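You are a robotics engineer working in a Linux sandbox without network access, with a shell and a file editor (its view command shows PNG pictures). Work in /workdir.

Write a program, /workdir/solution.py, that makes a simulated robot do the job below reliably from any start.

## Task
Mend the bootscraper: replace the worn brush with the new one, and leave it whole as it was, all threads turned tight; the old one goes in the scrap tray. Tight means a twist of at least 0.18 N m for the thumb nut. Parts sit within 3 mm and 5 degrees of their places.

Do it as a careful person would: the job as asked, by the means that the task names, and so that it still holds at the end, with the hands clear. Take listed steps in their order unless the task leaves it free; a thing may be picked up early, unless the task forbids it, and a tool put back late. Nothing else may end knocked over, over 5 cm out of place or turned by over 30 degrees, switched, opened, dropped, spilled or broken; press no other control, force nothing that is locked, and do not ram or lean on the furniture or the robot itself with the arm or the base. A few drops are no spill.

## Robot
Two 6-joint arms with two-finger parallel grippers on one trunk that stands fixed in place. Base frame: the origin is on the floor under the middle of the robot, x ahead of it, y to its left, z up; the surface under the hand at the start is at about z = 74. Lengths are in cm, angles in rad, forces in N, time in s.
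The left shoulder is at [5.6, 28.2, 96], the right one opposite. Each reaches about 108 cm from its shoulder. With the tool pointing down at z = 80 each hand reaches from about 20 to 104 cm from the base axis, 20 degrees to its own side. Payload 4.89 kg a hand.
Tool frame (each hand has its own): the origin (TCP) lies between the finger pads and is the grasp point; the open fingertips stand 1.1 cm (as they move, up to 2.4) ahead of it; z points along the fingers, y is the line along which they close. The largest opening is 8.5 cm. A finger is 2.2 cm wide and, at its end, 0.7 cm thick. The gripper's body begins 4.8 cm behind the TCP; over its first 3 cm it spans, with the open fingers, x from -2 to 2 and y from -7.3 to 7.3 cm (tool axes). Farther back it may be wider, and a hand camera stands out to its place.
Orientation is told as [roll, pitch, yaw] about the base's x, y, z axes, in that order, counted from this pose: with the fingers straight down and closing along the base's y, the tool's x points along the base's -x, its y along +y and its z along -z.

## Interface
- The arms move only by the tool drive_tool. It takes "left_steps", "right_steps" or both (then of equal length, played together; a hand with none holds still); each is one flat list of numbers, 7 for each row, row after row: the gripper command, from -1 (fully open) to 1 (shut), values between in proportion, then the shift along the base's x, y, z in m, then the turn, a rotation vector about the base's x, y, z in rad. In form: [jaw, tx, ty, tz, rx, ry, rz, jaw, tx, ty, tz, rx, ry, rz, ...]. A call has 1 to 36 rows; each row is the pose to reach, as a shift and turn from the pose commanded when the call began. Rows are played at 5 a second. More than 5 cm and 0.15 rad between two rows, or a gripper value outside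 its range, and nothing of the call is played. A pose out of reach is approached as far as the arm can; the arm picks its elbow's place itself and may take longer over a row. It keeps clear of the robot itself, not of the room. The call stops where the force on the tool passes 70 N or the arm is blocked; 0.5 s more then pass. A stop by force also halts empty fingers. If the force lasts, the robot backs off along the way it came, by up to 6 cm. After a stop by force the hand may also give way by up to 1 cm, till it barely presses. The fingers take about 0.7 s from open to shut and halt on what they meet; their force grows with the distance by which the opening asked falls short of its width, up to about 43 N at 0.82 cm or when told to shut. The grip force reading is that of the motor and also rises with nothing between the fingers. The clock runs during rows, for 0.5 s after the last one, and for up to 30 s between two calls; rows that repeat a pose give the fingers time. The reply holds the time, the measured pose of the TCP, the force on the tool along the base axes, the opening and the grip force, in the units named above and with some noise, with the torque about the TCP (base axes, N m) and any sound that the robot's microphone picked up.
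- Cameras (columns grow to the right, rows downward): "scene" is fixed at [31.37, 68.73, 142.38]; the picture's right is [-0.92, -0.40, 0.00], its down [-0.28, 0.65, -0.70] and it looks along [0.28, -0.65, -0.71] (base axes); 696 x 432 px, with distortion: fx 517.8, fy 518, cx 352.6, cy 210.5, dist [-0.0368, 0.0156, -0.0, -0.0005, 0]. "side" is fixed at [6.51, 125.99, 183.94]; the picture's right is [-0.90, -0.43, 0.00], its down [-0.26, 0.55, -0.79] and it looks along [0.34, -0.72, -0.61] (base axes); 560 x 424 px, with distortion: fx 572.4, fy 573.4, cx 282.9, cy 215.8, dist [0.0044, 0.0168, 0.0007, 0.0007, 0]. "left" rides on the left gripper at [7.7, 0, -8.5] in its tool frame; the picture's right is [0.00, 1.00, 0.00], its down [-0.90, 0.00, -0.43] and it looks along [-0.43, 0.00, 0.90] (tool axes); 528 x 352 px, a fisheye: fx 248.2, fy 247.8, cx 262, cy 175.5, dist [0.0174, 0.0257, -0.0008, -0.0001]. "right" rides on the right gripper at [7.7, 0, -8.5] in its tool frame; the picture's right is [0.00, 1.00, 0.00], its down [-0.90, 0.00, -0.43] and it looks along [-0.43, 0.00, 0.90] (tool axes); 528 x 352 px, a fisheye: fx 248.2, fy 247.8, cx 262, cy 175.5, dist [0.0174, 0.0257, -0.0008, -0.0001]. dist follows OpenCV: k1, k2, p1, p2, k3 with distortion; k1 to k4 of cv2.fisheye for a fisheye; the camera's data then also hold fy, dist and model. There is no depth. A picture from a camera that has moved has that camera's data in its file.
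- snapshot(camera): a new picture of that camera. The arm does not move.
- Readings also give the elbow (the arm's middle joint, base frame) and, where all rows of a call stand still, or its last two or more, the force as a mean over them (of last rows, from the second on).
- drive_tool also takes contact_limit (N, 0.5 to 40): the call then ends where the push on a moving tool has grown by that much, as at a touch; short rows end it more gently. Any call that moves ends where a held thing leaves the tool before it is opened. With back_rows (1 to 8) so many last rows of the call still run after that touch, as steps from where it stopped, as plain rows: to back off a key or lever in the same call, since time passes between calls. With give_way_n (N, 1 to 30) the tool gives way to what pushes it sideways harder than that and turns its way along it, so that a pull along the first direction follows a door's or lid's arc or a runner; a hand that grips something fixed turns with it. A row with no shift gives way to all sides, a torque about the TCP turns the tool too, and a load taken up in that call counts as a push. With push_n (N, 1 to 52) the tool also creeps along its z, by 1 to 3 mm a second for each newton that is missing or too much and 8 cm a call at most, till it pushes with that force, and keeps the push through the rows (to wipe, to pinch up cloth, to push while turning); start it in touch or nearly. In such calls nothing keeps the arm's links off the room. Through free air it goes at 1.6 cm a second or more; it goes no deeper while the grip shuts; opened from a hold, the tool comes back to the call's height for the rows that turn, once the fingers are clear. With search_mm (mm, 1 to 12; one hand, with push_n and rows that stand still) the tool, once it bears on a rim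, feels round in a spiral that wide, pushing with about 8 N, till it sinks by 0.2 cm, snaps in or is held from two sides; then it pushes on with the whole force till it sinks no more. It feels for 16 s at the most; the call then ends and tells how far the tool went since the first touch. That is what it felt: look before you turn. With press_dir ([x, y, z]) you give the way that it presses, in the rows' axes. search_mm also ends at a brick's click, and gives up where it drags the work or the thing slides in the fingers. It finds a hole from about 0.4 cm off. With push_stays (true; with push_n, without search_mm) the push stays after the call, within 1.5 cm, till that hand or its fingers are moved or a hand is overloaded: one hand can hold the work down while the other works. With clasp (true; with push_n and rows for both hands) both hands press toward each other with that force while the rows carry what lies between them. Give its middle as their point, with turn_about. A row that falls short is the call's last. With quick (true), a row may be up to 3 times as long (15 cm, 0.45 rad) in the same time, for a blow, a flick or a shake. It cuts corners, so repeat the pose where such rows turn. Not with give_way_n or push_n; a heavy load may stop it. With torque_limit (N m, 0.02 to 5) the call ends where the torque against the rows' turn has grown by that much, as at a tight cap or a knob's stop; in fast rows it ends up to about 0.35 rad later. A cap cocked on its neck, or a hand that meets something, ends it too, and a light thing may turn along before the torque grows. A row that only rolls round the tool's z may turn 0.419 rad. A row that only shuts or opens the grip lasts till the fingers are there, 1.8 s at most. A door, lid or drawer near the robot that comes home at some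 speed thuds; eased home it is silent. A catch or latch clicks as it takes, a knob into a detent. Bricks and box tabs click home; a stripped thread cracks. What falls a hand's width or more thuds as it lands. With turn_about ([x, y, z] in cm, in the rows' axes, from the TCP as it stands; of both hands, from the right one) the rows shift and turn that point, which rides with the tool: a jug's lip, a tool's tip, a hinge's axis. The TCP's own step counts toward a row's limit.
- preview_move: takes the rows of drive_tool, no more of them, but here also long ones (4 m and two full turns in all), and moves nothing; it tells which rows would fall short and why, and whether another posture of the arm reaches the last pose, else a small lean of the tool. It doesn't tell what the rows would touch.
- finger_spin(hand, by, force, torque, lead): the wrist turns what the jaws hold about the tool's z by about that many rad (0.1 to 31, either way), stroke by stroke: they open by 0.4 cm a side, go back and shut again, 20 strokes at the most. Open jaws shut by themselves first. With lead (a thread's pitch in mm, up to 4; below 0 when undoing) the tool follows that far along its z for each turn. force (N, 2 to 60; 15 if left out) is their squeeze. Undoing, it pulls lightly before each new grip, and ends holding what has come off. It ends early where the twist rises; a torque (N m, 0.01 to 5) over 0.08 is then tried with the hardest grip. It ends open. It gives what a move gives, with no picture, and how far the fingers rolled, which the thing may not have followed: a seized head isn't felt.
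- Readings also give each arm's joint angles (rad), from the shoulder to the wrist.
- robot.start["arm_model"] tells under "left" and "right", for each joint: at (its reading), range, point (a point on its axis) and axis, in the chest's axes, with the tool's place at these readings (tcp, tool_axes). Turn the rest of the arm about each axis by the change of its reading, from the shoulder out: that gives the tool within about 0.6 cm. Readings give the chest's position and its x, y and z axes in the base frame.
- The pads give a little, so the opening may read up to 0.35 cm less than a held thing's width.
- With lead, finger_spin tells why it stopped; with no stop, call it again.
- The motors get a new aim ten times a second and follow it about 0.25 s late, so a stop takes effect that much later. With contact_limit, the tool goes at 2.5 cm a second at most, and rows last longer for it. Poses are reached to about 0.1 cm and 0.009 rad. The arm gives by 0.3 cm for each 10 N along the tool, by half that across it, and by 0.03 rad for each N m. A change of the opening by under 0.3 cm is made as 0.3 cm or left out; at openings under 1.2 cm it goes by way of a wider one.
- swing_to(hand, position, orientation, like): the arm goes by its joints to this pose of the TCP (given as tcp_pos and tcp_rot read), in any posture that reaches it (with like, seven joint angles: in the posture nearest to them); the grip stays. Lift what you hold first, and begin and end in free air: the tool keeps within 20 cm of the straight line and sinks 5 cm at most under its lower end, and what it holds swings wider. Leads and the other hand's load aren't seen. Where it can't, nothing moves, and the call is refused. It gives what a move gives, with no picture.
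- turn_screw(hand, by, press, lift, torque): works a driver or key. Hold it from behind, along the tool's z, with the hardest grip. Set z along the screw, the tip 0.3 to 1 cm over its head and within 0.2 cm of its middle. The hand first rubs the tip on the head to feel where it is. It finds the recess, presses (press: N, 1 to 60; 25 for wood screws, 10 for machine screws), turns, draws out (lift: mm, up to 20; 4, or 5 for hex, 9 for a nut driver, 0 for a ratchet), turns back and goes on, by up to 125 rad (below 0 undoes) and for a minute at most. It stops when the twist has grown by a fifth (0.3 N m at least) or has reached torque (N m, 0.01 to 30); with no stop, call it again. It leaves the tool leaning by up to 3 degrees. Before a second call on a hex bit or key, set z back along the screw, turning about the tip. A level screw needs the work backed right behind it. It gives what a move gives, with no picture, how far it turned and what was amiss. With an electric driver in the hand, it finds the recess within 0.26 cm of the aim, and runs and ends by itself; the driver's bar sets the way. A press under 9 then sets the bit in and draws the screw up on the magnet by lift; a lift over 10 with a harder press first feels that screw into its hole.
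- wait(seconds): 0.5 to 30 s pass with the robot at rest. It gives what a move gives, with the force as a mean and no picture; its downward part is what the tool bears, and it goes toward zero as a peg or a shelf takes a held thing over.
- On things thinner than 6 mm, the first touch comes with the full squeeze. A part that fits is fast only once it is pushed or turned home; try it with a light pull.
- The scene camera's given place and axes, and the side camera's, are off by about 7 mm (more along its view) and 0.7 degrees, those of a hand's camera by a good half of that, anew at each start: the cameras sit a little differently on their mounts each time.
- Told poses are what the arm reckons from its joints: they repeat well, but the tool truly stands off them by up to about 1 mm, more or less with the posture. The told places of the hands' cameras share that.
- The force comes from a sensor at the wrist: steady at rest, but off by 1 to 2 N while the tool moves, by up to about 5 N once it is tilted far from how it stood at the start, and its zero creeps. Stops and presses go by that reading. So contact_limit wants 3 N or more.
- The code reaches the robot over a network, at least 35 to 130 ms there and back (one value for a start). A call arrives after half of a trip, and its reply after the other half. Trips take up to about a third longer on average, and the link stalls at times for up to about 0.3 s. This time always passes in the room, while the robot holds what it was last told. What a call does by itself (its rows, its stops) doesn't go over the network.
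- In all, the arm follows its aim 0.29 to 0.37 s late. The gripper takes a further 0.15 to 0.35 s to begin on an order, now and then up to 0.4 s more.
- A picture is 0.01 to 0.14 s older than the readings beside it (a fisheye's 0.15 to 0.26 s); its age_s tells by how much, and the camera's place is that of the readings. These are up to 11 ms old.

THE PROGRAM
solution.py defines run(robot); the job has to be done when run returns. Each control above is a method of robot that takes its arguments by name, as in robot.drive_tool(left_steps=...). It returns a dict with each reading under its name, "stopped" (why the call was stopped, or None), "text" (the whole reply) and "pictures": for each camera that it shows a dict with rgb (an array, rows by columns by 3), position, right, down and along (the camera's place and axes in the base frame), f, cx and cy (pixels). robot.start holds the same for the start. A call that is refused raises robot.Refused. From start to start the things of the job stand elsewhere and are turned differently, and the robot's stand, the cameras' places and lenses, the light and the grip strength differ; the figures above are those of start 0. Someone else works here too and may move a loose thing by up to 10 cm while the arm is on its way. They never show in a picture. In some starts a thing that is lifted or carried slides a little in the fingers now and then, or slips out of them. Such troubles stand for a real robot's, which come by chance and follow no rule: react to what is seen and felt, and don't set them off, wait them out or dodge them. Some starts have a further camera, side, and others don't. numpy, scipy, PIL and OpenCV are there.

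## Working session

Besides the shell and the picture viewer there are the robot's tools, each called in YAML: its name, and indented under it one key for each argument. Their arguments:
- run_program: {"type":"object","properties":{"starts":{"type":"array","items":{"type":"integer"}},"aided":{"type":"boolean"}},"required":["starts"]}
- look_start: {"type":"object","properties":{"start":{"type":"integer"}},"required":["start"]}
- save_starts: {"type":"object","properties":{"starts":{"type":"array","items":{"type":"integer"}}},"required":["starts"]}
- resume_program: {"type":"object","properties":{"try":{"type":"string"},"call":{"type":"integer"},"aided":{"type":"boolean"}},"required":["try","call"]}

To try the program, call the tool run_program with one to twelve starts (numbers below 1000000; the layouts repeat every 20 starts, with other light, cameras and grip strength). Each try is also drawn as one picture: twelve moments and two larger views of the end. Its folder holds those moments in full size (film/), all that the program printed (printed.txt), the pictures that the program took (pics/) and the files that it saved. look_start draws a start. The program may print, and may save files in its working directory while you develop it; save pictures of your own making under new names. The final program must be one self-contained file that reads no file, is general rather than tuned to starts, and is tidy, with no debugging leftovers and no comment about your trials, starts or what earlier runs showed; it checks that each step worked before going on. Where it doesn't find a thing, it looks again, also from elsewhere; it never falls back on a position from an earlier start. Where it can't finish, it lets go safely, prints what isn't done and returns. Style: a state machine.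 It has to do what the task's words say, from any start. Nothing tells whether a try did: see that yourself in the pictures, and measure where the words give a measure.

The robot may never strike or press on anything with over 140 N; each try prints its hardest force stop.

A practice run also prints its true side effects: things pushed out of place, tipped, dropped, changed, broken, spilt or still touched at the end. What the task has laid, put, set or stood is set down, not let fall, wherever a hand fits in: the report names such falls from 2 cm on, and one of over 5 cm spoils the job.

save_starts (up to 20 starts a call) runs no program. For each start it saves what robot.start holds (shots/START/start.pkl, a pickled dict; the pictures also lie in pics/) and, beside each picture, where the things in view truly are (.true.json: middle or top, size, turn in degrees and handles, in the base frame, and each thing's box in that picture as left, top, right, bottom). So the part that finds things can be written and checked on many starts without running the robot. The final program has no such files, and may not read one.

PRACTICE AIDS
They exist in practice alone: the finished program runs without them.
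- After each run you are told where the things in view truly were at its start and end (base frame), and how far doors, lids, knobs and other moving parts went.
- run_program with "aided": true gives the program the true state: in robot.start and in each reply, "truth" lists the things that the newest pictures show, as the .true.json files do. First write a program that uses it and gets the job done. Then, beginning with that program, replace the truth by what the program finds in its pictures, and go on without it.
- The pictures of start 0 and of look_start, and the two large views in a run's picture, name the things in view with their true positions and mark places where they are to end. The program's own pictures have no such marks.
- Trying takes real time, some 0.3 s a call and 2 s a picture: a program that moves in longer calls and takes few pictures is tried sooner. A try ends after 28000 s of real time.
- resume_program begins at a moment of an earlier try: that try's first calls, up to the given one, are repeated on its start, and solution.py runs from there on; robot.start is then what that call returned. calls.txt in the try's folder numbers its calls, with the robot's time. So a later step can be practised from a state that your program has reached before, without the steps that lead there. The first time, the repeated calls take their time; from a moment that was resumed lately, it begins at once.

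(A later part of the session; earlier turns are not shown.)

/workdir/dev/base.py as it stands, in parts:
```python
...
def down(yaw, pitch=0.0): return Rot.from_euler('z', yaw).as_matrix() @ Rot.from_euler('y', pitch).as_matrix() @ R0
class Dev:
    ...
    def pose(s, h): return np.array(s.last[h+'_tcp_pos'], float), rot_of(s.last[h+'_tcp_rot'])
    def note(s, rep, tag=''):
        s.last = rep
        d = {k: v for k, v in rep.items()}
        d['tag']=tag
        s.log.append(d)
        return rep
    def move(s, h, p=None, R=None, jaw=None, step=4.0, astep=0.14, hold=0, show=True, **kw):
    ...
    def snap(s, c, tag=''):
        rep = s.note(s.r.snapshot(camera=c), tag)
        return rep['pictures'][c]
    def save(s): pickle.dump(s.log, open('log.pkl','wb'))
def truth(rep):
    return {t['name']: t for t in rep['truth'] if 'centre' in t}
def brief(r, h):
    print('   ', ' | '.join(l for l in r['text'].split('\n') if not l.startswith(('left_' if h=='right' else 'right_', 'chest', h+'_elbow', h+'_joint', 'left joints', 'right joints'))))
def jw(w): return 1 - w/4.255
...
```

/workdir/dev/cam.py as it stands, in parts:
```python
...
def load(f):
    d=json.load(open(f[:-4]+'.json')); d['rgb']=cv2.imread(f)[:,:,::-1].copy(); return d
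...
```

View /workdir/v/a.png

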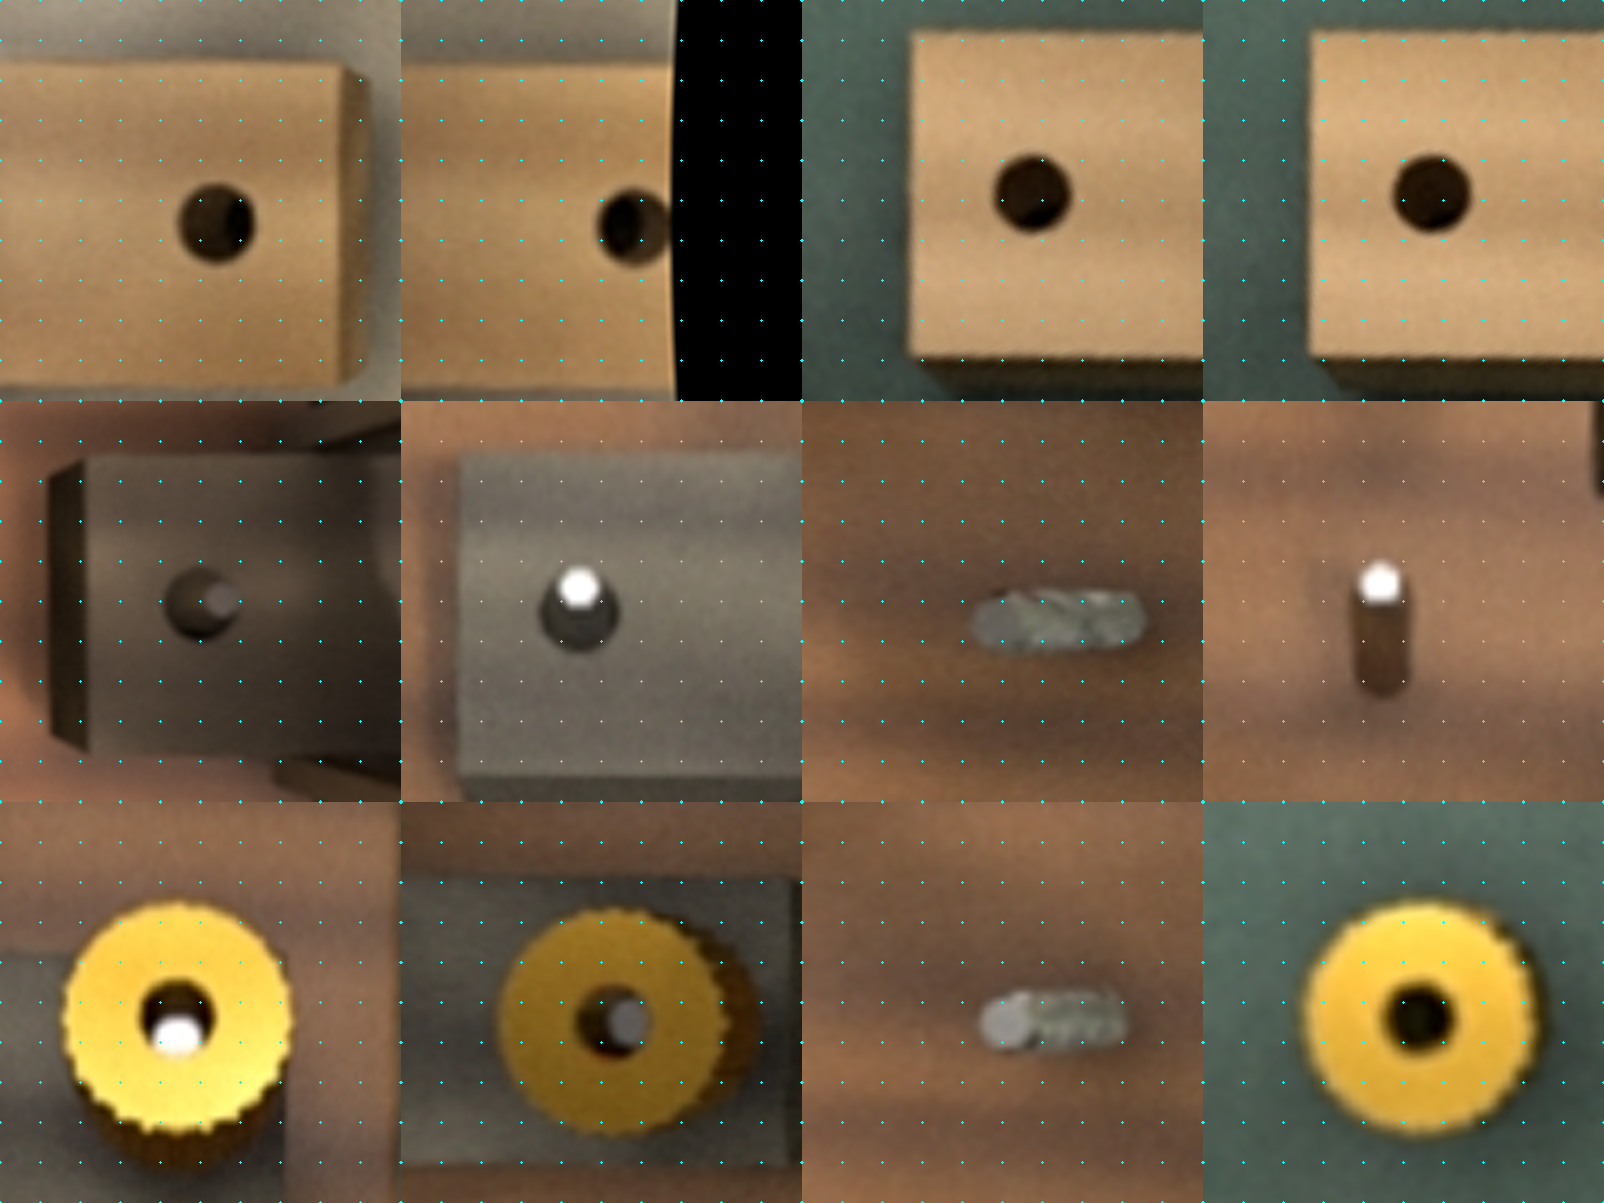

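```bash
cd /workdir; tail -2 runs/004_start0/calls.txt; cat >> dev/base.py <<'EOF'
def settle(D, h, p, R, n=3, tol=0.03, atol=0.0015):
    p=np.array(p,float)
    for i in range(n):
        q, Q = D.pose(h)
        e = p-q; w = Rot.from_matrix(R@Q.T).as_rotvec()
        if np.linalg.norm(e)<tol and np.linalg.norm(w)<atol: break
        c, C = D.cmd[h]
        D.move(h, c+e, Rot.from_rotvec(w).as_matrix()@C, hold=1, show=False)
    q, Q = D.pose(h)
    print('  settled', i, np.round(p-q,3), np.round(Rot.from_matrix(R@Q.T).as_rotvec(),4))
EOF
sed -i "s/r\['stopped'\], list(r.get('pictures',{})))/(r['stopped'] or '')[:40])/" dev/base.py
cat > dev/e4.py <<'EOF'
def run(robot):
    D = Dev(robot); h='right'
    fr = np.array([60.2,5.3,0]); yaw=np.radians(-98)
    u = np.array([np.cos(yaw), np.sin(yaw), 0]); Z = np.array([0,0,1.]); v=np.cross(Z,u)
    def T(n):
        print('TRUTH', {k:(t['centre'],t['yaw'],t['tilt']) for k,t in truth(D.last).items() if k in n})
    try:
        nb=np.array([58.1,-24.5,0]); y2=np.radians(-123); u2=np.array([np.cos(y2),np.sin(y2),0])
        g=nb+8.8*u2
        D.move(h, g+Z*95, down(y2+np.pi), jaw=jw(6)); D.move(h, g+Z*80); D.move(h, g+Z*77.15, step=1); settle(D,h,g+Z*77.15,down(y2+np.pi)); D.snap(h)
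        D.move(h, jaw=1, hold=2); D.snap(h); T(['new brush'])
        D.move(h, D.cmd[h][0]+Z*2, step=1); D.move(h, g+Z*89.5, step=3); D.snap(h); T(['new brush'])
        s=fr+8.8*u
        D.move(h, s+Z*89.5, down(yaw+np.pi), step=3); D.snap(h)
        D.move(h, s+Z*82.5, step=2); D.snap(h); T(['new brush'])
        stud=fr+11.5*u
        for du,dv,dy in [(0,0,0),(0,.15,0),(0,.25,0),(0,-.15,0),(0,-.25,0),(.2,0,0),(-.2,0,0),(0,0,.008),(0,0,-.008),(0,0,.016),(0,0,0)]:
            print('--- offset',du,dv,dy)
            R=down(yaw+np.pi+dy); p=stud+du*u+dv*v+2.7*np.array([np.cos(yaw+np.pi+dy),np.sin(yaw+np.pi+dy),0])
            D.move(h, p+Z*82.2, R, show=False); settle(D,h,p+Z*82.2,R)
            r=D.move(h, D.cmd[h][0]-Z*3.4, step=0.15, contact_limit=4)
            D.snap(h); T(['new brush','scraper frame'])
            if dy!=0 or du!=0 or dv!=0 or D.last['clock']<345: D.move(h, D.cmd[h][0]*[1,1,0]+Z*82.2, step=0.5, show=False)
        D.move(h, D.cmd[h][0]*[1,1,0]+Z*79.1, step=0.2, contact_limit=6)
        D.move(h, jaw=jw(5.5), hold=2); D.snap(h); T(['new brush','scraper frame'])
        D.move(h, s+Z*90); D.snap(h); T(['new brush','scraper frame'])
    finally:
        D.save()
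EOF
cat dev/base.py dev/e4.py > solution.py
```

```text
91 311.5 s drive_tool
92 311.7 s snapshot
```

resume_program:
  try: "004_start0"
  call: 92
  aided: true

```text
start 0: the program crashed; ended at 340 s after 22 calls; force stops 0; side effects: scraper brush is still touched; picture: runs/005_start0/film.png
truly, at the start (base frame, cm): scraper frame middle [60.2, 5.3, 79.8], turned -98.0 degrees; new brush middle [58.1, -24.5, 76.6], turned -123.0 degrees; thumb nut middle [58.6, -6.1, 79.0], turned -98.0 degrees; worn brush middle [60.2, 5.3, 78.6], turned -98.0 degrees; scrap tray top [64.2, 34.0, 75.0], turned -2.0 degrees; scrap tray middle [64.2, 34.0, 75.9], turned -2.0 degrees; scraper kit board middle [63.4, 8.0, 74.3], turned -92.0 degrees
truly, at the end (base frame, cm): scraper frame middle [60.2, 5.3, 79.8], turned -98.0 degrees; new brush middle [60.2, 5.3, 78.6], turned -98.0 degrees; thumb nut middle [73.0, -20.0, 75.4], turned 1.0 degrees; worn brush middle [85.3, 30.6, 78.1], turned 0.0 degrees; scrap tray top [64.2, 34.0, 75.0], turned -2.0 degrees; scraper kit board middle [63.4, 8.0, 74.3], turned -92.0 degrees; scrap tray middle [64.2, 34.0, 75.9], turned -2.0 degrees; scraper leaflet middle [95.2, -0.1, 87.3], turned -100.0 degrees
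move [ 53.31 -31.88  95.  ] | t 314.4 pos [53.31, -31.86, 95.02] rot [0.0, 0.002, 0.99] F [-0.5, 0.2, 0.1] M [-0.03, -0.05, 0.01] w 6.01 g 0.0 stop 
move [ 53.31 -31.88  80.  ] | t 316.0 pos [53.31, -31.77, 79.99] rot [0.0, 0.005, 0.988] F [-0.6, -0.1, 0.2] M [0.04, -0.08, 0.03] w 6.01 g 0.1 stop 
move [ 53.31 -31.88  77.15] | t 317.3 pos [53.33, -31.87, 77.15] rot [0.0, 0.005, 0.988] F [-0.4, -0.1, 0.4] M [0.03, -0.06, 0.02] w 6.01 g 0.1 stop 
  settled 2 [ 0.017 -0.01   0.   ] [ 0.0042 -0.0027 -0.0022]
move [ 53.27 -31.89  77.12] | t 322.9 pos [53.3, -31.87, 77.17] rot [-0.002, 0.003, 0.997] F [-0.6, -0.6, 0.3] M [0.0, -0.06, 0.0] w 4.0 g 42.6 stop 
TRUTH {'new brush': ([58.1, -24.5, 76.6], -123.0, 0)}
move [ 53.27 -31.89  79.12] | t 324.2 pos [53.28, -31.86, 79.13] rot [-0.002, 0.005, 0.997] F [-0.2, -0.2, -1.9] M [-0.06, 0.02, 0.0] w 4.0 g 43.0 stop 
move [ 53.31 -31.88  89.5 ] | t 325.7 pos [53.32, -31.87, 89.52] rot [-0.005, 0.002, 0.996] F [-0.2, -0.2, -1.5] M [-0.06, 0.03, 0.0] w 4.0 g 42.5 stop 
TRUTH {'new brush': ([58.1, -24.5, 89.0], -123.0, 0)}
move [58.98 -3.41 89.5 ] | t 328.6 pos [59.01, -3.39, 89.54] rot [-0.002, 0.002, 1.429] F [-0.6, -0.6, -1.2] M [-0.03, -0.07, 0.02] w 4.0 g 43.1 stop 
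move [58.98 -3.41 82.5 ] | t 330.3 pos [59.0, -3.41, 82.47] rot [-0.003, 0.002, 1.428] F [-0.5, -0.8, -0.8] M [-0.01, -0.05, 0.02] w 4.0 g 42.4 stop 
TRUTH {'new brush': ([60.3, 5.3, 81.9], -98.0, 0)}
--- offset 0 0 0
  settled 2 [ 0.025 -0.014  0.01 ] [0.0027 0.0047 0.0032]
move [58.94 -3.44 78.8 ] | t 340.2 pos [58.95, -3.38, 79.16] rot [-0.005, 0.002, 1.428] F [-1.0, -0.3, 1.2] M [-0.23, -0.04, 0.03] w 4.0 g 42.3 stop stopped in row 23 (right hand): the forc
TRUTH {'scraper frame': ([60.2, 5.3, 79.8], -98.0, 0), 'new brush': ([60.2, 5.3, 78.6], -98.0, 0)}
Traceback (most recent call last):
  File "solution.py", line 74, in run
    if dy!=0 or du!=0 or dv!=0 or D.last['clock']<345: D.move(h, D.cmd[h][0]*[1,1,0]+Z*82.2, step=0.5, show=False)
                                  ~~~~~~^^^^^^^^^
KeyError: 'clock'
```

```bash
cd /workdir; d=$(ls -d runs/* | tail -1); cut -c1-200 $d/printed.txt | head -50; tail -1 $d/calls.txt
```

```text
move [ 53.31 -31.88  95.  ] | t 314.4 pos [53.31, -31.86, 95.02] rot [0.0, 0.002, 0.99] F [-0.5, 0.2, 0.1] M [-0.03, -0.05, 0.01] w 6.01 g 0.0 stop 
move [ 53.31 -31.88  80.  ] | t 316.0 pos [53.31, -31.77, 79.99] rot [0.0, 0.005, 0.988] F [-0.6, -0.1, 0.2] M [0.04, -0.08, 0.03] w 6.01 g 0.1 stop 
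move [ 53.31 -31.88  77.15] | t 317.3 pos [53.33, -31.87, 77.15] rot [0.0, 0.005, 0.988] F [-0.4, -0.1, 0.4] M [0.03, -0.06, 0.02] w 6.01 g 0.1 stop 
  settled 2 [ 0.017 -0.01   0.   ] [ 0.0042 -0.0027 -0.0022]
move [ 53.27 -31.89  77.12] | t 322.9 pos [53.3, -31.87, 77.17] rot [-0.002, 0.003, 0.997] F [-0.6, -0.6, 0.3] M [0.0, -0.06, 0.0] w 4.0 g 42.6 stop 
TRUTH {'new brush': ([58.1, -24.5, 76.6], -123.0, 0)}
move [ 53.27 -31.89  79.12] | t 324.2 pos [53.28, -31.86, 79.13] rot [-0.002, 0.005, 0.997] F [-0.2, -0.2, -1.9] M [-0.06, 0.02, 0.0] w 4.0 g 43.0 stop 
move [ 53.31 -31.88  89.5 ] | t 325.7 pos [53.32, -31.87, 89.52] rot [-0.005, 0.002, 0.996] F [-0.2, -0.2, -1.5] M [-0.06, 0.03, 0.0] w 4.0 g 42.5 stop 
TRUTH {'new brush': ([58.1, -24.5, 89.0], -123.0, 0)}
move [58.98 -3.41 89.5 ] | t 328.6 pos [59.01, -3.39, 89.54] rot [-0.002, 0.002, 1.429] F [-0.6, -0.6, -1.2] M [-0.03, -0.07, 0.02] w 4.0 g 43.1 stop 
move [58.98 -3.41 82.5 ] | t 330.3 pos [59.0, -3.41, 82.47] rot [-0.003, 0.002, 1.428] F [-0.5, -0.8, -0.8] M [-0.01, -0.05, 0.02] w 4.0 g 42.4 stop 
TRUTH {'new brush': ([60.3, 5.3, 81.9], -98.0, 0)}
--- offset 0 0 0
  settled 2 [ 0.025 -0.014  0.01 ] [0.0027 0.0047 0.0032]
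move [58.94 -3.44 78.8 ] | t 340.2 pos [58.95, -3.38, 79.16] rot [-0.005, 0.002, 1.428] F [-1.0, -0.3, 1.2] M [-0.23, -0.04, 0.03] w 4.0 g 42.3 stop stopped in row 23 (right hand): the forc
TRUTH {'scraper frame': ([60.2, 5.3, 79.8], -98.0, 0), 'new brush': ([60.2, 5.3, 78.6], -98.0, 0)}
Traceback (most recent call last):
  File "solution.py", line 74, in run
    if dy!=0 or du!=0 or dv!=0 or D.last['clock']<345: D.move(h, D.cmd[h][0]*[1,1,0]+Z*82.2, step=0.5, show=False)
                                  ~~~~~~^^^^^^^^^
KeyError: 'clock'
114 340.4 s snapshot
```

```bash
cd /workdir; sed -i 's/        s.last = rep$/        s.last = {**s.last, **rep}/' dev/base.py
python3 - <<'EOF'
import pickle
L=pickle.load(open('runs/005_start0/log.pkl','rb'))
print({k:(v if k not in('pictures','truth') else '..') for k,v in L[-1].items()})
EOF
cat > dev/e4.py <<'EOF'
def run(robot):
    D = Dev(robot); h='right'; D.jaw[h]=1
    fr = np.array([60.2,5.3,0]); yaw=np.radians(-98)
    u = np.array([np.cos(yaw), np.sin(yaw), 0]); Z = np.array([0,0,1.]); v=np.cross(Z,u)
    def T(n):
        print('TRUTH', {k:(t['centre'],t['yaw'],t['tilt']) for k,t in truth(D.last).items() if k in n})
    try:
        s=fr+8.8*u
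        stud=fr+11.5*u
        for du,dv,dy in [(0,.15,0),(0,.3,0),(0,-.15,0),(0,-.3,0),(.2,0,0),(-.2,0,0),(0,0,.01),(0,0,-.01),(0,0,.02),(0,0,0)]:
            D.move(h, D.cmd[h][0]*[1,1,0]+Z*82.2, step=0.5, show=False)
            print('--- offset',du,dv,dy)
            R=down(yaw+np.pi+dy); p=stud+du*u+dv*v+2.7*np.array([np.cos(yaw+np.pi+dy),np.sin(yaw+np.pi+dy),0])
            D.move(h, p+Z*82.2, R, show=False); settle(D,h,p+Z*82.2,R)
            r=D.move(h, D.cmd[h][0]-Z*3.4, step=0.15, contact_limit=4)
            D.snap(h); T(['new brush','scraper frame'])
        D.move(h, D.cmd[h][0]*[1,1,0]+Z*79.1, step=0.2, contact_limit=6)
        D.move(h, jaw=jw(5.5), hold=2); D.snap(h); T(['new brush','scraper frame'])
        D.move(h, s+Z*90); D.snap(h); T(['new brush','scraper frame'])
    finally:
        D.save()
EOF
cat dev/base.py dev/e4.py > solution.py
```

```text
{'stopped': None, 'text': 'taken', 'taken': '', 'truth': '..', 'pictures': '..', 'tag': ''}
```

resume_program:
  try: "005_start0"
  call: 113
  aided: true

```text
start 0: the program ran to its end; ended at 440 s after 75 calls; force stops 0; side effects: none; picture: runs/006_start0/film.png
truly, at the start (base frame, cm): scraper frame middle [60.2, 5.3, 79.8], turned -98.0 degrees; new brush middle [58.1, -24.5, 76.6], turned -123.0 degrees; thumb nut middle [58.6, -6.1, 79.0], turned -98.0 degrees; worn brush middle [60.2, 5.3, 78.6], turned -98.0 degrees; scrap tray top [64.2, 34.0, 75.0], turned -2.0 degrees; scrap tray middle [64.2, 34.0, 75.9], turned -2.0 degrees; scraper kit board middle [63.4, 8.0, 74.3], turned -92.0 degrees
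truly, at the end (base frame, cm): scraper frame middle [60.2, 5.3, 79.8], turned -98.0 degrees; new brush middle [60.1, 5.2, 78.6], turned -98.0 degrees; thumb nut middle [73.0, -20.0, 75.4], turned 1.0 degrees; worn brush middle [85.4, 30.5, 78.1], turned -1.0 degrees; scrap tray top [64.2, 34.0, 75.0], turned -2.0 degrees; scraper kit board middle [63.4, 8.0, 74.3], turned -92.0 degrees; scrap tray middle [64.2, 34.0, 75.9], turned -2.0 degrees; scraper leaflet middle [95.2, -0.1, 87.3], turned -100.0 degrees
, 5.1, 81.1], -98.0, 1)}
--- offset -0.2 0 0
  settled 2 [ 0.023 -0.006  0.07 ] [-0.0032 -0.0016 -0.0038]
move [58.99 -3.25 78.78] | t 389.8 pos [58.98, -3.27, 81.67] rot [0.002, -0.004, 1.433] F [-0.7, -0.9, -1.4] M [-0.12, -0.07, 0.01] w 4.0 g 42.9 stop stopped in row 6 (right hand): the force
TRUTH {'scraper frame': ([60.2, 5.3, 79.8], -98.0, 0), 'new brush': ([60.2, 5.4, 81.0], -98.0, 1)}
--- offset 0 0 0.01
  settled 2 [-0.021 -0.021 -0.01 ] [-0.002   0.0003  0.0062]
move [58.96 -3.43 78.8 ] | t 400.9 pos [58.98, -3.39, 79.14] rot [0.0, -0.014, 1.435] F [-0.9, 0.3, 0.3] M [-0.01, -0.12, 0.06] w 4.0 g 42.7 stop stopped in row 23 (right hand): the forc
TRUTH {'scraper frame': ([60.2, 5.3, 79.8], -98.0, 0), 'new brush': ([60.2, 5.3, 78.6], -98.0, 0)}
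--- offset 0 0 -0.01
  settled 2 [-0.068 -0.048 -0.02 ] [ 0.004  -0.0006  0.0042]
move [59.07 -3.44 78.81] | t 412.5 pos [59.06, -3.43, 79.49] rot [0.0, -0.01, 1.418] F [0.1, 0.2, 1.1] M [-0.22, -0.02, 0.05] w 4.0 g 42.3 stop stopped in row 21 (right hand): the forc
TRUTH {'scraper frame': ([60.2, 5.3, 79.8], -98.0, 0), 'new brush': ([60.4, 5.1, 79.7], -99.0, 5)}
--- offset 0 0 0.02
  settled 2 [0.022 0.013 0.01 ] [-0.0011 -0.0089 -0.0028]
move [58.98 -3.41 78.83] | t 424.0 pos [58.99, -3.43, 79.51] rot [0.009, -0.009, 1.454] F [-0.4, -0.5, 0.7] M [0.12, -0.07, 0.0] w 4.0 g 42.8 stop stopped in row 21 (right hand): the forc
TRUTH {'scraper frame': ([60.2, 5.3, 79.8], -98.0, 0), 'new brush': ([60.0, 5.2, 79.7], -97.0, 5)}
--- offset 0 0 0
  settled 2 [-0.125  0.026 -0.03 ] [-0.0003 -0.002   0.0042]
move [59.06 -3.45 78.86] | t 432.1 pos [59.07, -3.44, 81.88] rot [0.004, 0.005, 1.426] F [-1.1, 0.0, -0.9] M [-0.09, -0.07, 0.0] w 4.0 g 42.5 stop stopped in row 5 (right hand): the force
TRUTH {'scraper frame': ([60.2, 5.3, 79.8], -98.0, 0), 'new brush': ([60.3, 5.1, 82.0], -98.0, 4)}
move [59.07 -3.44 79.1 ] | t 435.8 pos [59.04, -3.43, 79.4] rot [-0.002, 0.009, 1.435] F [-1.3, 0.6, 3.7] M [-0.31, 0.12, -0.01] w 4.0 g 42.9 stop 
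move [59.07 -3.44 79.1 ] | t 438.0 pos [59.04, -3.43, 79.38] rot [-0.002, 0.014, 1.433] F [-0.1, 0.4, 0.7] M [-0.06, -0.03, 0.02] w 5.52 g 0.0 stop 
TRUTH {'scraper frame': ([60.2, 5.3, 79.8], -98.0, 0), 'new brush': ([60.1, 5.2, 78.6], -98.0, 0)}
move [58.98 -3.41 90.  ] | t 439.4 pos [58.94, -3.42, 90.11] rot [-0.005, 0.0, 1.433] F [-0.5, -0.2, 0.0] M [0.02, -0.07, 0.0] w 5.52 g 0.0 stop 
TRUTH {'scraper frame': ([60.2, 5.3, 79.8], -98.0, 0), 'new brush': ([60.1, 5.2, 78.6], -98.0, 0)}
```

```bash
cd /workdir; d=$(ls -d runs/* | tail -1); cut -c1-170 $d/printed.txt | head -28; tail -1 $d/calls.txt
```

```text
--- offset 0 0.15 0
  settled 2 [-0.076 -0.005 -0.02 ] [-0.0025 -0.0037  0.0032]
move [59.15 -3.44 78.82] | t 348.5 pos [59.18, -3.48, 81.84] rot [0.005, 0.0, 1.428] F [-0.5, 0.3, 0.0] M [-0.16, -0.05, 0.02] w 4.0 g 42.7 stop stopped in row 5 (right h
TRUTH {'scraper frame': ([60.2, 5.3, 79.8], -98.0, 0), 'new brush': ([60.4, 5.2, 81.3], -98.0, 0)}
--- offset 0 0.3 0
  settled 2 [ 0.022 -0.006  0.04 ] [-0.0003 -0.002   0.0032]
move [59.26 -3.5  78.77] | t 355.7 pos [59.25, -3.45, 81.85] rot [0.002, 0.002, 1.428] F [-0.2, 0.4, 0.0] M [-0.12, -0.03, 0.02] w 4.0 g 43.0 stop stopped in row 5 (right
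TRUTH {'scraper frame': ([60.2, 5.3, 79.8], -98.0, 0), 'new brush': ([60.5, 5.2, 81.3], -98.0, 0)}
--- offset 0 -0.15 0
  settled 2 [-0.013 -0.043 -0.04 ] [-0.0047  0.0027  0.0042]
move [58.81 -3.35 78.86] | t 366.6 pos [58.89, -3.37, 79.16] rot [0.003, -0.002, 1.428] F [-0.1, -0.2, 1.3] M [0.0, -0.13, -0.19] w 4.0 g 42.8 stop stopped in row 23 (rig
TRUTH {'scraper frame': ([60.2, 5.3, 79.8], -98.0, 0), 'new brush': ([60.2, 5.3, 78.6], -98.0, 0)}
--- offset 0 -0.3 0
  settled 2 [-0.012  0.027  0.05 ] [ 0.0014 -0.0042 -0.0038]
move [58.74 -3.35 78.83] | t 375.2 pos [58.67, -3.35, 81.78] rot [0.002, 0.003, 1.435] F [-0.1, 0.0, 0.7] M [-0.08, -0.03, 0.02] w 4.0 g 42.9 stop stopped in row 6 (right
TRUTH {'scraper frame': ([60.2, 5.3, 79.8], -98.0, 0), 'new brush': ([59.9, 5.3, 81.1], -98.0, 1)}
--- offset 0.2 0 0
  settled 2 [ 0.017 -0.002 -0.07 ] [-0.0027 -0.0047 -0.0038]
move [58.93 -3.56 78.82] | t 382.4 pos [58.95, -3.61, 81.81] rot [0.004, 0.0, 1.435] F [0.1, 0.8, 0.8] M [-0.21, 0.03, 0.01] w 4.0 g 42.8 stop stopped in row 6 (right han
TRUTH {'scraper frame': ([60.2, 5.3, 79.8], -98.0, 0), 'new brush': ([60.2, 5.1, 81.1], -98.0, 1)}
--- offset -0.2 0 0
  settled 2 [ 0.023 -0.006  0.07 ] [-0.0032 -0.0016 -0.0038]
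move [58.99 -3.25 78.78] | t 389.8 pos [58.98, -3.27, 81.67] rot [0.002, -0.004, 1.433] F [-0.7, -0.9, -1.4] M [-0.12, -0.07, 0.01] w 4.0 g 42.9 stop stopped in row 6 (ri
TRUTH {'scraper frame': ([60.2, 5.3, 79.8], -98.0, 0), 'new brush': ([60.2, 5.4, 81.0], -98.0, 1)}
--- offset 0 0 0.01
  settled 2 [-0.021 -0.021 -0.01 ] [-0.002   0.0003  0.0062]
move [58.96 -3.43 78.8 ] | t 400.9 pos [58.98, -3.39, 79.14] rot [0.0, -0.014, 1.435] F [-0.9, 0.3, 0.3] M [-0.01, -0.12, 0.06] w 4.0 g 42.7 stop stopped in row 23 (right
TRUTH {'scraper frame': ([60.2, 5.3, 79.8], -98.0, 0), 'new brush': ([60.2, 5.3, 78.6], -98.0, 0)}
188 439.6 s snapshot
```

```bash
cd /workdir; cat > dev/e5.py <<'EOF'
def run(robot):
    D = Dev(robot); h='right'; D.jaw[h]=jw(5.5)
    fr = np.array([60.2,5.3,0]); yaw=np.radians(-98)
    u = np.array([np.cos(yaw), np.sin(yaw), 0]); Z = np.array([0,0,1.]); v=np.cross(Z,u)
    def T(n):
        print('TRUTH', {k:(t['centre'],t['yaw'],t['tilt']) for k,t in truth(D.last).items() if k in n})
    try:
        p0,Ra=D.cmd[h]
        for name,ax in (('x',0),('y',1),('z',2),('yaw',3)):
            print('==',name)
            for k in (1,2,3,4,5,6,5,4,3,2,1,0):
                p=p0.copy(); R=Ra
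                if ax<3: p[ax]+=0.04*k
                else: R=Rot.from_euler('z',0.003*k).as_matrix()@Ra
                r=D.move(h,p,R,show=False)
                print(k, np.round(np.array(r[h+'_tcp_pos'])-p0,2), r[h+'_tcp_rot'], r[h+'_joint angles'])
        stud=fr+11.5*u
        D.move(h,[73,-20,86],down(np.pi/2),jaw=jw(4.5)); D.move(h,[73,-20,77.2],step=2)
        D.move(h,jaw=1,hold=2); D.move(h,[73,-20,86],step=2); D.snap(h); T(['thumb nut'])
        R=down(yaw+1.5*np.pi)
        D.move(h,stud+Z*86,R); D.move(h,stud+Z*82.6,step=1); D.snap(h); T(['thumb nut'])
        r=D.move(h,stud+Z*80.5,step=0.1,contact_limit=3); brief(r,h); D.snap(h); T(['thumb nut'])
        r=D.move(h,hold=3,push_n=8,search_mm=3); brief(r,h); D.snap(h); T(['thumb nut'])
        for k in range(3):
            r = D.note(robot.finger_spin(hand='right', by=(6.28,31,31)[k], lead=1.25, force=20, torque=0.35)); brief(r,h)
            D.snap('right'); T(['thumb nut','scraper frame','new brush'])
            if r['stopped']: break
    finally:
        D.save()
EOF
cat dev/base.py dev/e5.py > solution.py
```

```text
(no output)
```

resume_program:
  try: "006_start0"
  call: 187
  aided: true

```text
start 0: the program ran to its end; ended at 665 s after 66 calls; force stops 0; side effects: none; picture: runs/007_start0/film.png
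truly, at the start (base frame, cm): scraper frame middle [60.2, 5.3, 79.8], turned -98.0 degrees; new brush middle [58.1, -24.5, 76.6], turned -123.0 degrees; thumb nut middle [58.6, -6.1, 79.0], turned -98.0 degrees; worn brush middle [60.2, 5.3, 78.6], turned -98.0 degrees; scrap tray top [64.2, 34.0, 75.0], turned -2.0 degrees; scrap tray middle [64.2, 34.0, 75.9], turned -2.0 degrees; scraper kit board middle [63.4, 8.0, 74.3], turned -92.0 degrees
truly, at the end (base frame, cm): scraper frame middle [60.2, 5.3, 79.8], turned -98.0 degrees; new brush middle [60.1, 5.2, 78.6], turned -98.0 degrees; thumb nut middle [58.6, -6.1, 79.0], turned 69.0 degrees; worn brush middle [85.4, 30.5, 78.1], turned -1.0 degrees; scrap tray top [64.2, 34.0, 75.0], turned -2.0 degrees; scraper kit board middle [63.4, 8.0, 74.3], turned -92.0 degrees; scrap tray middle [64.2, 34.0, 75.9], turned -2.0 degrees; scraper leaflet middle [95.2, -0.1, 87.3], turned -100.0 degrees
lock: 499.8 | right_tcp_pos: [58.64, -6.06, 81.72] | right_tcp_rot: [0.0, 0.005, 2.998] | right_force: [-0.9, 0.4, -0.4] | right_moment: [-0.05, -0.05, 0.02] | right_gripper_width: 2.68 | right_finger_force: 42.6 | stopped in row 10 (right hand): the force on the tool changed by as much as was asked; the commanded pose now lies on the row's line, as far along as the tool got
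TRUTH {'thumb nut': ([58.7, -6.1, 80.0], 83.0, 0)}
move [58.64 -6.06 81.72] | t 505.6 pos [58.58, -6.1, 81.42] rot [-0.005, 0.01, 2.997] F [0.3, 0.9, 0.9] M [-0.09, -0.02, 0.02] w 2.68 g 42.7 stop stopped in row 4 (right hand): it sank a
    clock: 505.6 | right_tcp_pos: [58.58, -6.1, 81.42] | right_tcp_rot: [-0.005, 0.01, 2.997] | right_force: [0.3, 0.9, 0.9] | right_mean force: [-1.6, -1.23, 7.34] | right_moment: [-0.09, -0.02, 0.02] | right_gripper_width: 2.68 | right_finger_force: 42.7 | the right tool went since the first touch: [-0.01, -0.01, -0.05] | stopped in row 4 (right hand): it sank and bears again, or is held from two sides; the commanded pose is now the measured one
TRUTH {'thumb nut': ([58.6, -6.1, 79.7], 83.0, 0)}
    clock: 526.0 | right_tcp_pos: [58.48, -6.09, 81.28] | right_tcp_rot: [0.004, -0.016, -0.143] | right_force: [-0.3, 0.3, 0.3] | right_mean force: [-0.67, 0.35, 0.34] | right_moment: [-0.05, -0.04, 0.01] | right_gripper_width: 4.05 | right_finger_force: 0.0 | fingers rolled: 6.283 | strokes: 3
TRUTH {'scraper frame': ([60.2, 5.3, 79.8], -98.0, 0), 'new brush': ([60.1, 5.2, 78.6], -98.0, 0), 'thumb nut': ([58.6, -6.1, 79.6], 84.0, 0)}
    clock: 593.5 | right_tcp_pos: [58.54, -6.15, 80.84] | right_tcp_rot: [0.009, 0.01, -2.234] | right_force: [-0.4, 0.7, 0.1] | right_mean force: [-0.35, 0.33, 0.01] | right_moment: [-0.11, -0.05, 0.0] | right_gripper_width: 4.05 | right_finger_force: 0.0 | fingers rolled: 17.802 | strokes: 7
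TRUTH {'scraper frame': ([60.2, 5.3, 79.8], -98.0, 0), 'new brush': ([60.1, 5.2, 78.6], -98.0, 0), 'thumb nut': ([58.6, -6.1, 79.3], 147.0, 0)}
    clock: 664.5 | right_tcp_pos: [58.58, -6.09, 80.64] | right_tcp_rot: [-0.003, -0.019, 0.351] | right_force: [-0.1, 0.3, 0.5] | right_mean force: [-0.13, 0.14, 0.42] | right_moment: [-0.05, -0.01, 0.0] | right_gripper_width: 4.0 | right_finger_force: 0.1 | fingers rolled: 13.858 | strokes: 7 | stopped: the twist at the wrist rose to the torque asked for
TRUTH {'scraper frame': ([60.2, 5.3, 79.8], -98.0, 0), 'new brush': ([60.1, 5.2, 78.6], -98.0, 0), 'thumb nut': ([58.6, -6.1, 79.0], 69.0, 0)}
```

```bash
cd /workdir; d=$(ls -d runs/* | tail -1); cut -c1-170 $d/printed.txt | head -53; tail -n +54 $d/printed.txt | cut -c1-600; tail -12 $d/calls.txt
```

```text
== x
1 [ 0.01  0.01 -0.04] [-0.003, 0.001, 1.433] [0.426, 0.489, 0.0, 1.595, 2.087, 1.574, -1.009]
2 [ 0.11  0.06 -0.04] [-0.003, 0.001, 1.433] [0.426, 0.49, 0.0, 1.592, 2.086, 1.574, -1.009]
3 [ 0.11  0.06 -0.03] [-0.003, 0.001, 1.433] [0.426, 0.49, 0.0, 1.593, 2.086, 1.574, -1.009]
4 [ 0.11  0.06 -0.03] [-0.003, 0.001, 1.433] [0.426, 0.49, 0.0, 1.593, 2.086, 1.574, -1.009]
5 [ 0.19  0.09 -0.05] [-0.003, 0.001, 1.433] [0.424, 0.494, 0.0, 1.59, 2.086, 1.574, -1.009]
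6 [ 0.22  0.01 -0.04] [-0.003, 0.001, 1.433] [0.424, 0.492, 0.0, 1.59, 2.086, 1.574, -1.011]
5 [ 0.22  0.01 -0.04] [-0.003, 0.001, 1.433] [0.424, 0.492, 0.0, 1.59, 2.086, 1.574, -1.011]
4 [ 0.22  0.01 -0.04] [-0.003, 0.001, 1.433] [0.424, 0.492, 0.0, 1.59, 2.086, 1.574, -1.011]
3 [ 0.11  0.07 -0.04] [-0.003, 0.001, 1.433] [0.426, 0.49, 0.0, 1.593, 2.086, 1.574, -1.009]
2 [ 0.11  0.07 -0.05] [-0.003, 0.001, 1.433] [0.424, 0.49, 0.0, 1.593, 2.086, 1.574, -1.009]
1 [ 0.11  0.07 -0.05] [-0.003, 0.001, 1.433] [0.424, 0.49, 0.0, 1.593, 2.086, 1.574, -1.009]
0 [ 0.    0.01 -0.04] [-0.003, 0.001, 1.433] [0.424, 0.489, 0.0, 1.595, 2.087, 1.574, -1.009]
== y
1 [-0.04  0.11 -0.04] [-0.003, 0.001, 1.433] [0.426, 0.489, 0.0, 1.595, 2.087, 1.574, -1.007]
2 [-0.04  0.11 -0.04] [-0.003, 0.001, 1.433] [0.426, 0.489, 0.0, 1.595, 2.087, 1.574, -1.007]
3 [-0.04  0.11 -0.04] [-0.003, 0.001, 1.433] [0.426, 0.489, 0.0, 1.595, 2.087, 1.574, -1.007]
4 [ 0.02  0.26 -0.04] [-0.003, 0.001, 1.433] [0.428, 0.492, 0.0, 1.592, 2.086, 1.574, -1.005]
5 [ 0.02  0.25 -0.03] [-0.003, 0.001, 1.433] [0.428, 0.492, 0.0, 1.592, 2.086, 1.574, -1.005]
6 [ 0.02  0.25 -0.03] [-0.003, 0.001, 1.433] [0.428, 0.492, 0.0, 1.592, 2.086, 1.574, -1.005]
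5 [ 0.02  0.25 -0.03] [-0.003, 0.001, 1.433] [0.428, 0.492, 0.0, 1.592, 2.086, 1.574, -1.005]
4 [ 0.02  0.25 -0.03] [-0.003, 0.001, 1.433] [0.428, 0.492, 0.0, 1.592, 2.086, 1.574, -1.005]
3 [ 0.02  0.25 -0.03] [-0.003, 0.001, 1.433] [0.428, 0.492, 0.0, 1.592, 2.086, 1.574, -1.005]
2 [ 0.09  0.15 -0.03] [-0.003, 0.001, 1.433] [0.426, 0.492, 0.0, 1.592, 2.086, 1.574, -1.007]
1 [-0.01  0.1  -0.02] [-0.003, 0.001, 1.433] [0.426, 0.489, 0.0, 1.595, 2.087, 1.574, -1.007]
0 [ 0.03  0.02 -0.04] [-0.004, 0.002, 1.435] [0.424, 0.489, 0.0, 1.595, 2.087, 1.574, -1.009]
== z
1 [ 0.02  0.02 -0.03] [-0.003, 0.002, 1.433] [0.424, 0.489, 0.0, 1.595, 2.087, 1.574, -1.009]
2 [0.03 0.01 0.08] [-0.003, 0.002, 1.433] [0.424, 0.487, 0.0, 1.595, 2.086, 1.574, -1.009]
3 [0.03 0.01 0.08] [-0.003, 0.002, 1.433] [0.424, 0.487, 0.0, 1.595, 2.086, 1.574, -1.009]
4 [0.03 0.01 0.08] [-0.003, 0.002, 1.433] [0.424, 0.487, 0.0, 1.595, 2.086, 1.574, -1.009]
5 [0.02 0.01 0.18] [-0.003, 0.002, 1.433] [0.424, 0.487, 0.0, 1.593, 2.082, 1.574, -1.009]
6 [0.02 0.01 0.18] [-0.003, 0.002, 1.433] [0.424, 0.487, 0.0, 1.593, 2.082, 1.574, -1.009]
5 [0.03 0.01 0.18] [-0.003, 0.002, 1.433] [0.424, 0.487, 0.0, 1.593, 2.082, 1.574, -1.009]
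4 [0.02 0.01 0.18] [-0.003, 0.002, 1.433] [0.424, 0.487, 0.0, 1.593, 2.082, 1.574, -1.009]
3 [0.03 0.03 0.07] [-0.003, 0.002, 1.433] [0.424, 0.487, 0.0, 1.595, 2.086, 1.574, -1.009]
2 [0.02 0.03 0.08] [-0.003, 0.002, 1.433] [0.424, 0.487, 0.0, 1.595, 2.086, 1.574, -1.009]
1 [ 0.04  0.   -0.04] [-0.003, 0.002, 1.433] [0.424, 0.489, 0.0, 1.595, 2.087, 1.574, -1.009]
0 [ 0.03  0.   -0.04] [-0.003, 0.002, 1.433] [0.424, 0.489, 0.0, 1.595, 2.087, 1.574, -1.009]
== yaw
1 [ 0.03  0.   -0.04] [-0.003, 0.002, 1.433] [0.424, 0.489, 0.0, 1.595, 2.087, 1.574, -1.009]
2 [ 0.03  0.   -0.04] [-0.003, 0.002, 1.433] [0.424, 0.489, 0.0, 1.595, 2.087, 1.574, -1.009]
3 [ 0.03  0.   -0.04] [-0.004, 0.002, 1.443] [0.424, 0.489, 0.0, 1.595, 2.087, 1.574, -1.018]
4 [ 0.03  0.   -0.04] [-0.003, 0.002, 1.442] [0.424, 0.489, 0.0, 1.595, 2.087, 1.574, -1.018]
5 [ 0.03  0.   -0.04] [-0.003, 0.002, 1.442] [0.424, 0.489, 0.0, 1.595, 2.087, 1.574, -1.018]
6 [ 0.03  0.   -0.04] [-0.004, 0.002, 1.45] [0.424, 0.489, 0.0, 1.595, 2.087, 1.574, -1.026]
5 [ 0.03  0.   -0.04] [-0.004, 0.002, 1.45] [0.424, 0.489, 0.0, 1.595, 2.087, 1.574, -1.026]
4 [ 0.04  0.   -0.04] [-0.003, 0.002, 1.442] [0.424, 0.489, 0.0, 1.595, 2.087, 1.574, -1.018]
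3 [ 0.04  0.   -0.04] [-0.003, 0.002, 1.442] [0.424, 0.489, 0.0, 1.595, 2.087, 1.574, -1.018]
2 [ 0.04  0.   -0.04] [-0.003, 0.002, 1.442] [0.424, 0.489, 0.0, 1.595, 2.087, 1.574, -1.018]
1 [ 0.04  0.   -0.04] [-0.004, 0.002, 1.433] [0.424, 0.489, 0.0, 1.595, 2.087, 1.574, -1.009]
0 [ 0.04  0.   -0.03] [-0.004, 0.002, 1.433] [0.424, 0.489, 0.0, 1.595, 2.087, 1.574, -1.009]
move [ 73. -20.  86.] | t 486.9 pos [73.09, -20.01, 85.96] rot [0.005, 0.004, 1.574] F [-1.1, 0.1, 0.3] M [-0.02, -0.14, 0.01] w 4.51 g 0.0 stop 
move [ 73.  -20.   77.2] | t 488.6 pos [73.01, -19.98, 77.15] rot [0.003, 0.005, 1.573] F [-0.4, 0.0, 0.5] M [0.0, -0.06, 0.02] w 4.51 g 0.1 stop 
move [ 73.  -20.   77.2] | t 490.6 pos [73.0, -19.98, 77.16] rot [0.003, 0.005, 1.573] F [-0.4, 0.2, 0.7] M [-0.02, -0.04, 0.01] w 2.68 g 43.2 stop 
move [ 73. -20.  86.] | t 492.3 pos [73.05, -19.94, 86.02] rot [0.003, 0.005, 1.573] F [-0.5, 0.1, -1.1] M [-0.01, -0.07, 0.01] w 2.68 g 43.0 stop 
TRUTH {'thumb nut': ([73.1, -19.9, 84.3], 1.0, 0)}
move [58.6  -6.09 86.  ] | t 495.4 pos [58.63, -6.06, 85.93] rot [0.0, 0.005, 3.0] F [0.3, -0.1, -0.5] M [0.02, 0.04, 0.0] w 2.68 g 42.8 stop 
move [58.6  -6.09 82.6 ] | t 497.0 pos [58.64, -6.05, 82.6] rot [0.0, 0.005, 2.998] F [-0.1, -0.1, -0.1] M [0.0, -0.01, 0.02] w 2.68 g 42.6 stop 
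TRUTH {'thumb nut': ([58.7, -6.1, 80.8], 83.0, 0)}
move [58.6  -6.09 80.5 ] | t 499.8 pos [58.64, -6.06, 81.72] rot [0.0, 0.005, 2.998] F [-0.9, 0.4, -0.4] M [-0.05, -0.05, 0.02] w 2.68 g 42.6 stop stopped in row 10 (right hand): the forc
    clock: 499.8 | right_tcp_pos: [58.64, -6.06, 81.72] | right_tcp_rot: [0.0, 0.005, 2.998] | right_force: [-0.9, 0.4, -0.4] | right_moment: [-0.05, -0.05, 0.02] | right_gripper_width: 2.68 | right_finger_force: 42.6 | stopped in row 10 (right hand): the force on the tool changed by as much as was asked; the commanded pose now lies on the row's line, as far along as the tool got
TRUTH {'thumb nut': ([58.7, -6.1, 80.0], 83.0, 0)}
move [58.64 -6.06 81.72] | t 505.6 pos [58.58, -6.1, 81.42] rot [-0.005, 0.01, 2.997] F [0.3, 0.9, 0.9] M [-0.09, -0.02, 0.02] w 2.68 g 42.7 stop stopped in row 4 (right hand): it sank a
    clock: 505.6 | right_tcp_pos: [58.58, -6.1, 81.42] | right_tcp_rot: [-0.005, 0.01, 2.997] | right_force: [0.3, 0.9, 0.9] | right_mean force: [-1.6, -1.23, 7.34] | right_moment: [-0.09, -0.02, 0.02] | right_gripper_width: 2.68 | right_finger_force: 42.7 | the right tool went since the first touch: [-0.01, -0.01, -0.05] | stopped in row 4 (right hand): it sank and bears again, or is held from two sides; the commanded pose is now the measured one
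TRUTH {'thumb nut': ([58.6, -6.1, 79.7], 83.0, 0)}
    clock: 526.0 | right_tcp_pos: [58.48, -6.09, 81.28] | right_tcp_rot: [0.004, -0.016, -0.143] | right_force: [-0.3, 0.3, 0.3] | right_mean force: [-0.67, 0.35, 0.34] | right_moment: [-0.05, -0.04, 0.01] | right_gripper_width: 4.05 | right_finger_force: 0.0 | fingers rolled: 6.283 | strokes: 3
TRUTH {'scraper frame': ([60.2, 5.3, 79.8], -98.0, 0), 'new brush': ([60.1, 5.2, 78.6], -98.0, 0), 'thumb nut': ([58.6, -6.1, 79.6], 84.0, 0)}
    clock: 593.5 | right_tcp_pos: [58.54, -6.15, 80.84] | right_tcp_rot: [0.009, 0.01, -2.234] | right_force: [-0.4, 0.7, 0.1] | right_mean force: [-0.35, 0.33, 0.01] | right_moment: [-0.11, -0.05, 0.0] | right_gripper_width: 4.05 | right_finger_force: 0.0 | fingers rolled: 17.802 | strokes: 7
TRUTH {'scraper frame': ([60.2, 5.3, 79.8], -98.0, 0), 'new brush': ([60.1, 5.2, 78.6], -98.0, 0), 'thumb nut': ([58.6, -6.1, 79.3], 147.0, 0)}
    clock: 664.5 | right_tcp_pos: [58.58, -6.09, 80.64] | right_tcp_rot: [-0.003, -0.019, 0.351] | right_force: [-0.1, 0.3, 0.5] | right_mean force: [-0.13, 0.14, 0.42] | right_moment: [-0.05, -0.01, 0.0] | right_gripper_width: 4.0 | right_finger_force: 0.1 | fingers rolled: 13.858 | strokes: 7 | stopped: the twist at the wrist rose to the torque asked for
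TRUTH {'scraper frame': ([60.2, 5.3, 79.8], -98.0, 0), 'new brush': ([60.1, 5.2, 78.6], -98.0, 0), 'thumb nut': ([58.6, -6.1, 79.0], 69.0, 0)}
242 497.0 s drive_tool
243 497.1 s snapshot
244 499.8 s drive_tool
245 499.9 s snapshot
246 505.6 s drive_tool
247 505.7 s snapshot
248 526.0 s finger_spin
249 526.2 s snapshot
250 593.5 s finger_spin
251 593.6 s snapshot
252 664.5 s finger_spin
253 664.6 s snapshot
```

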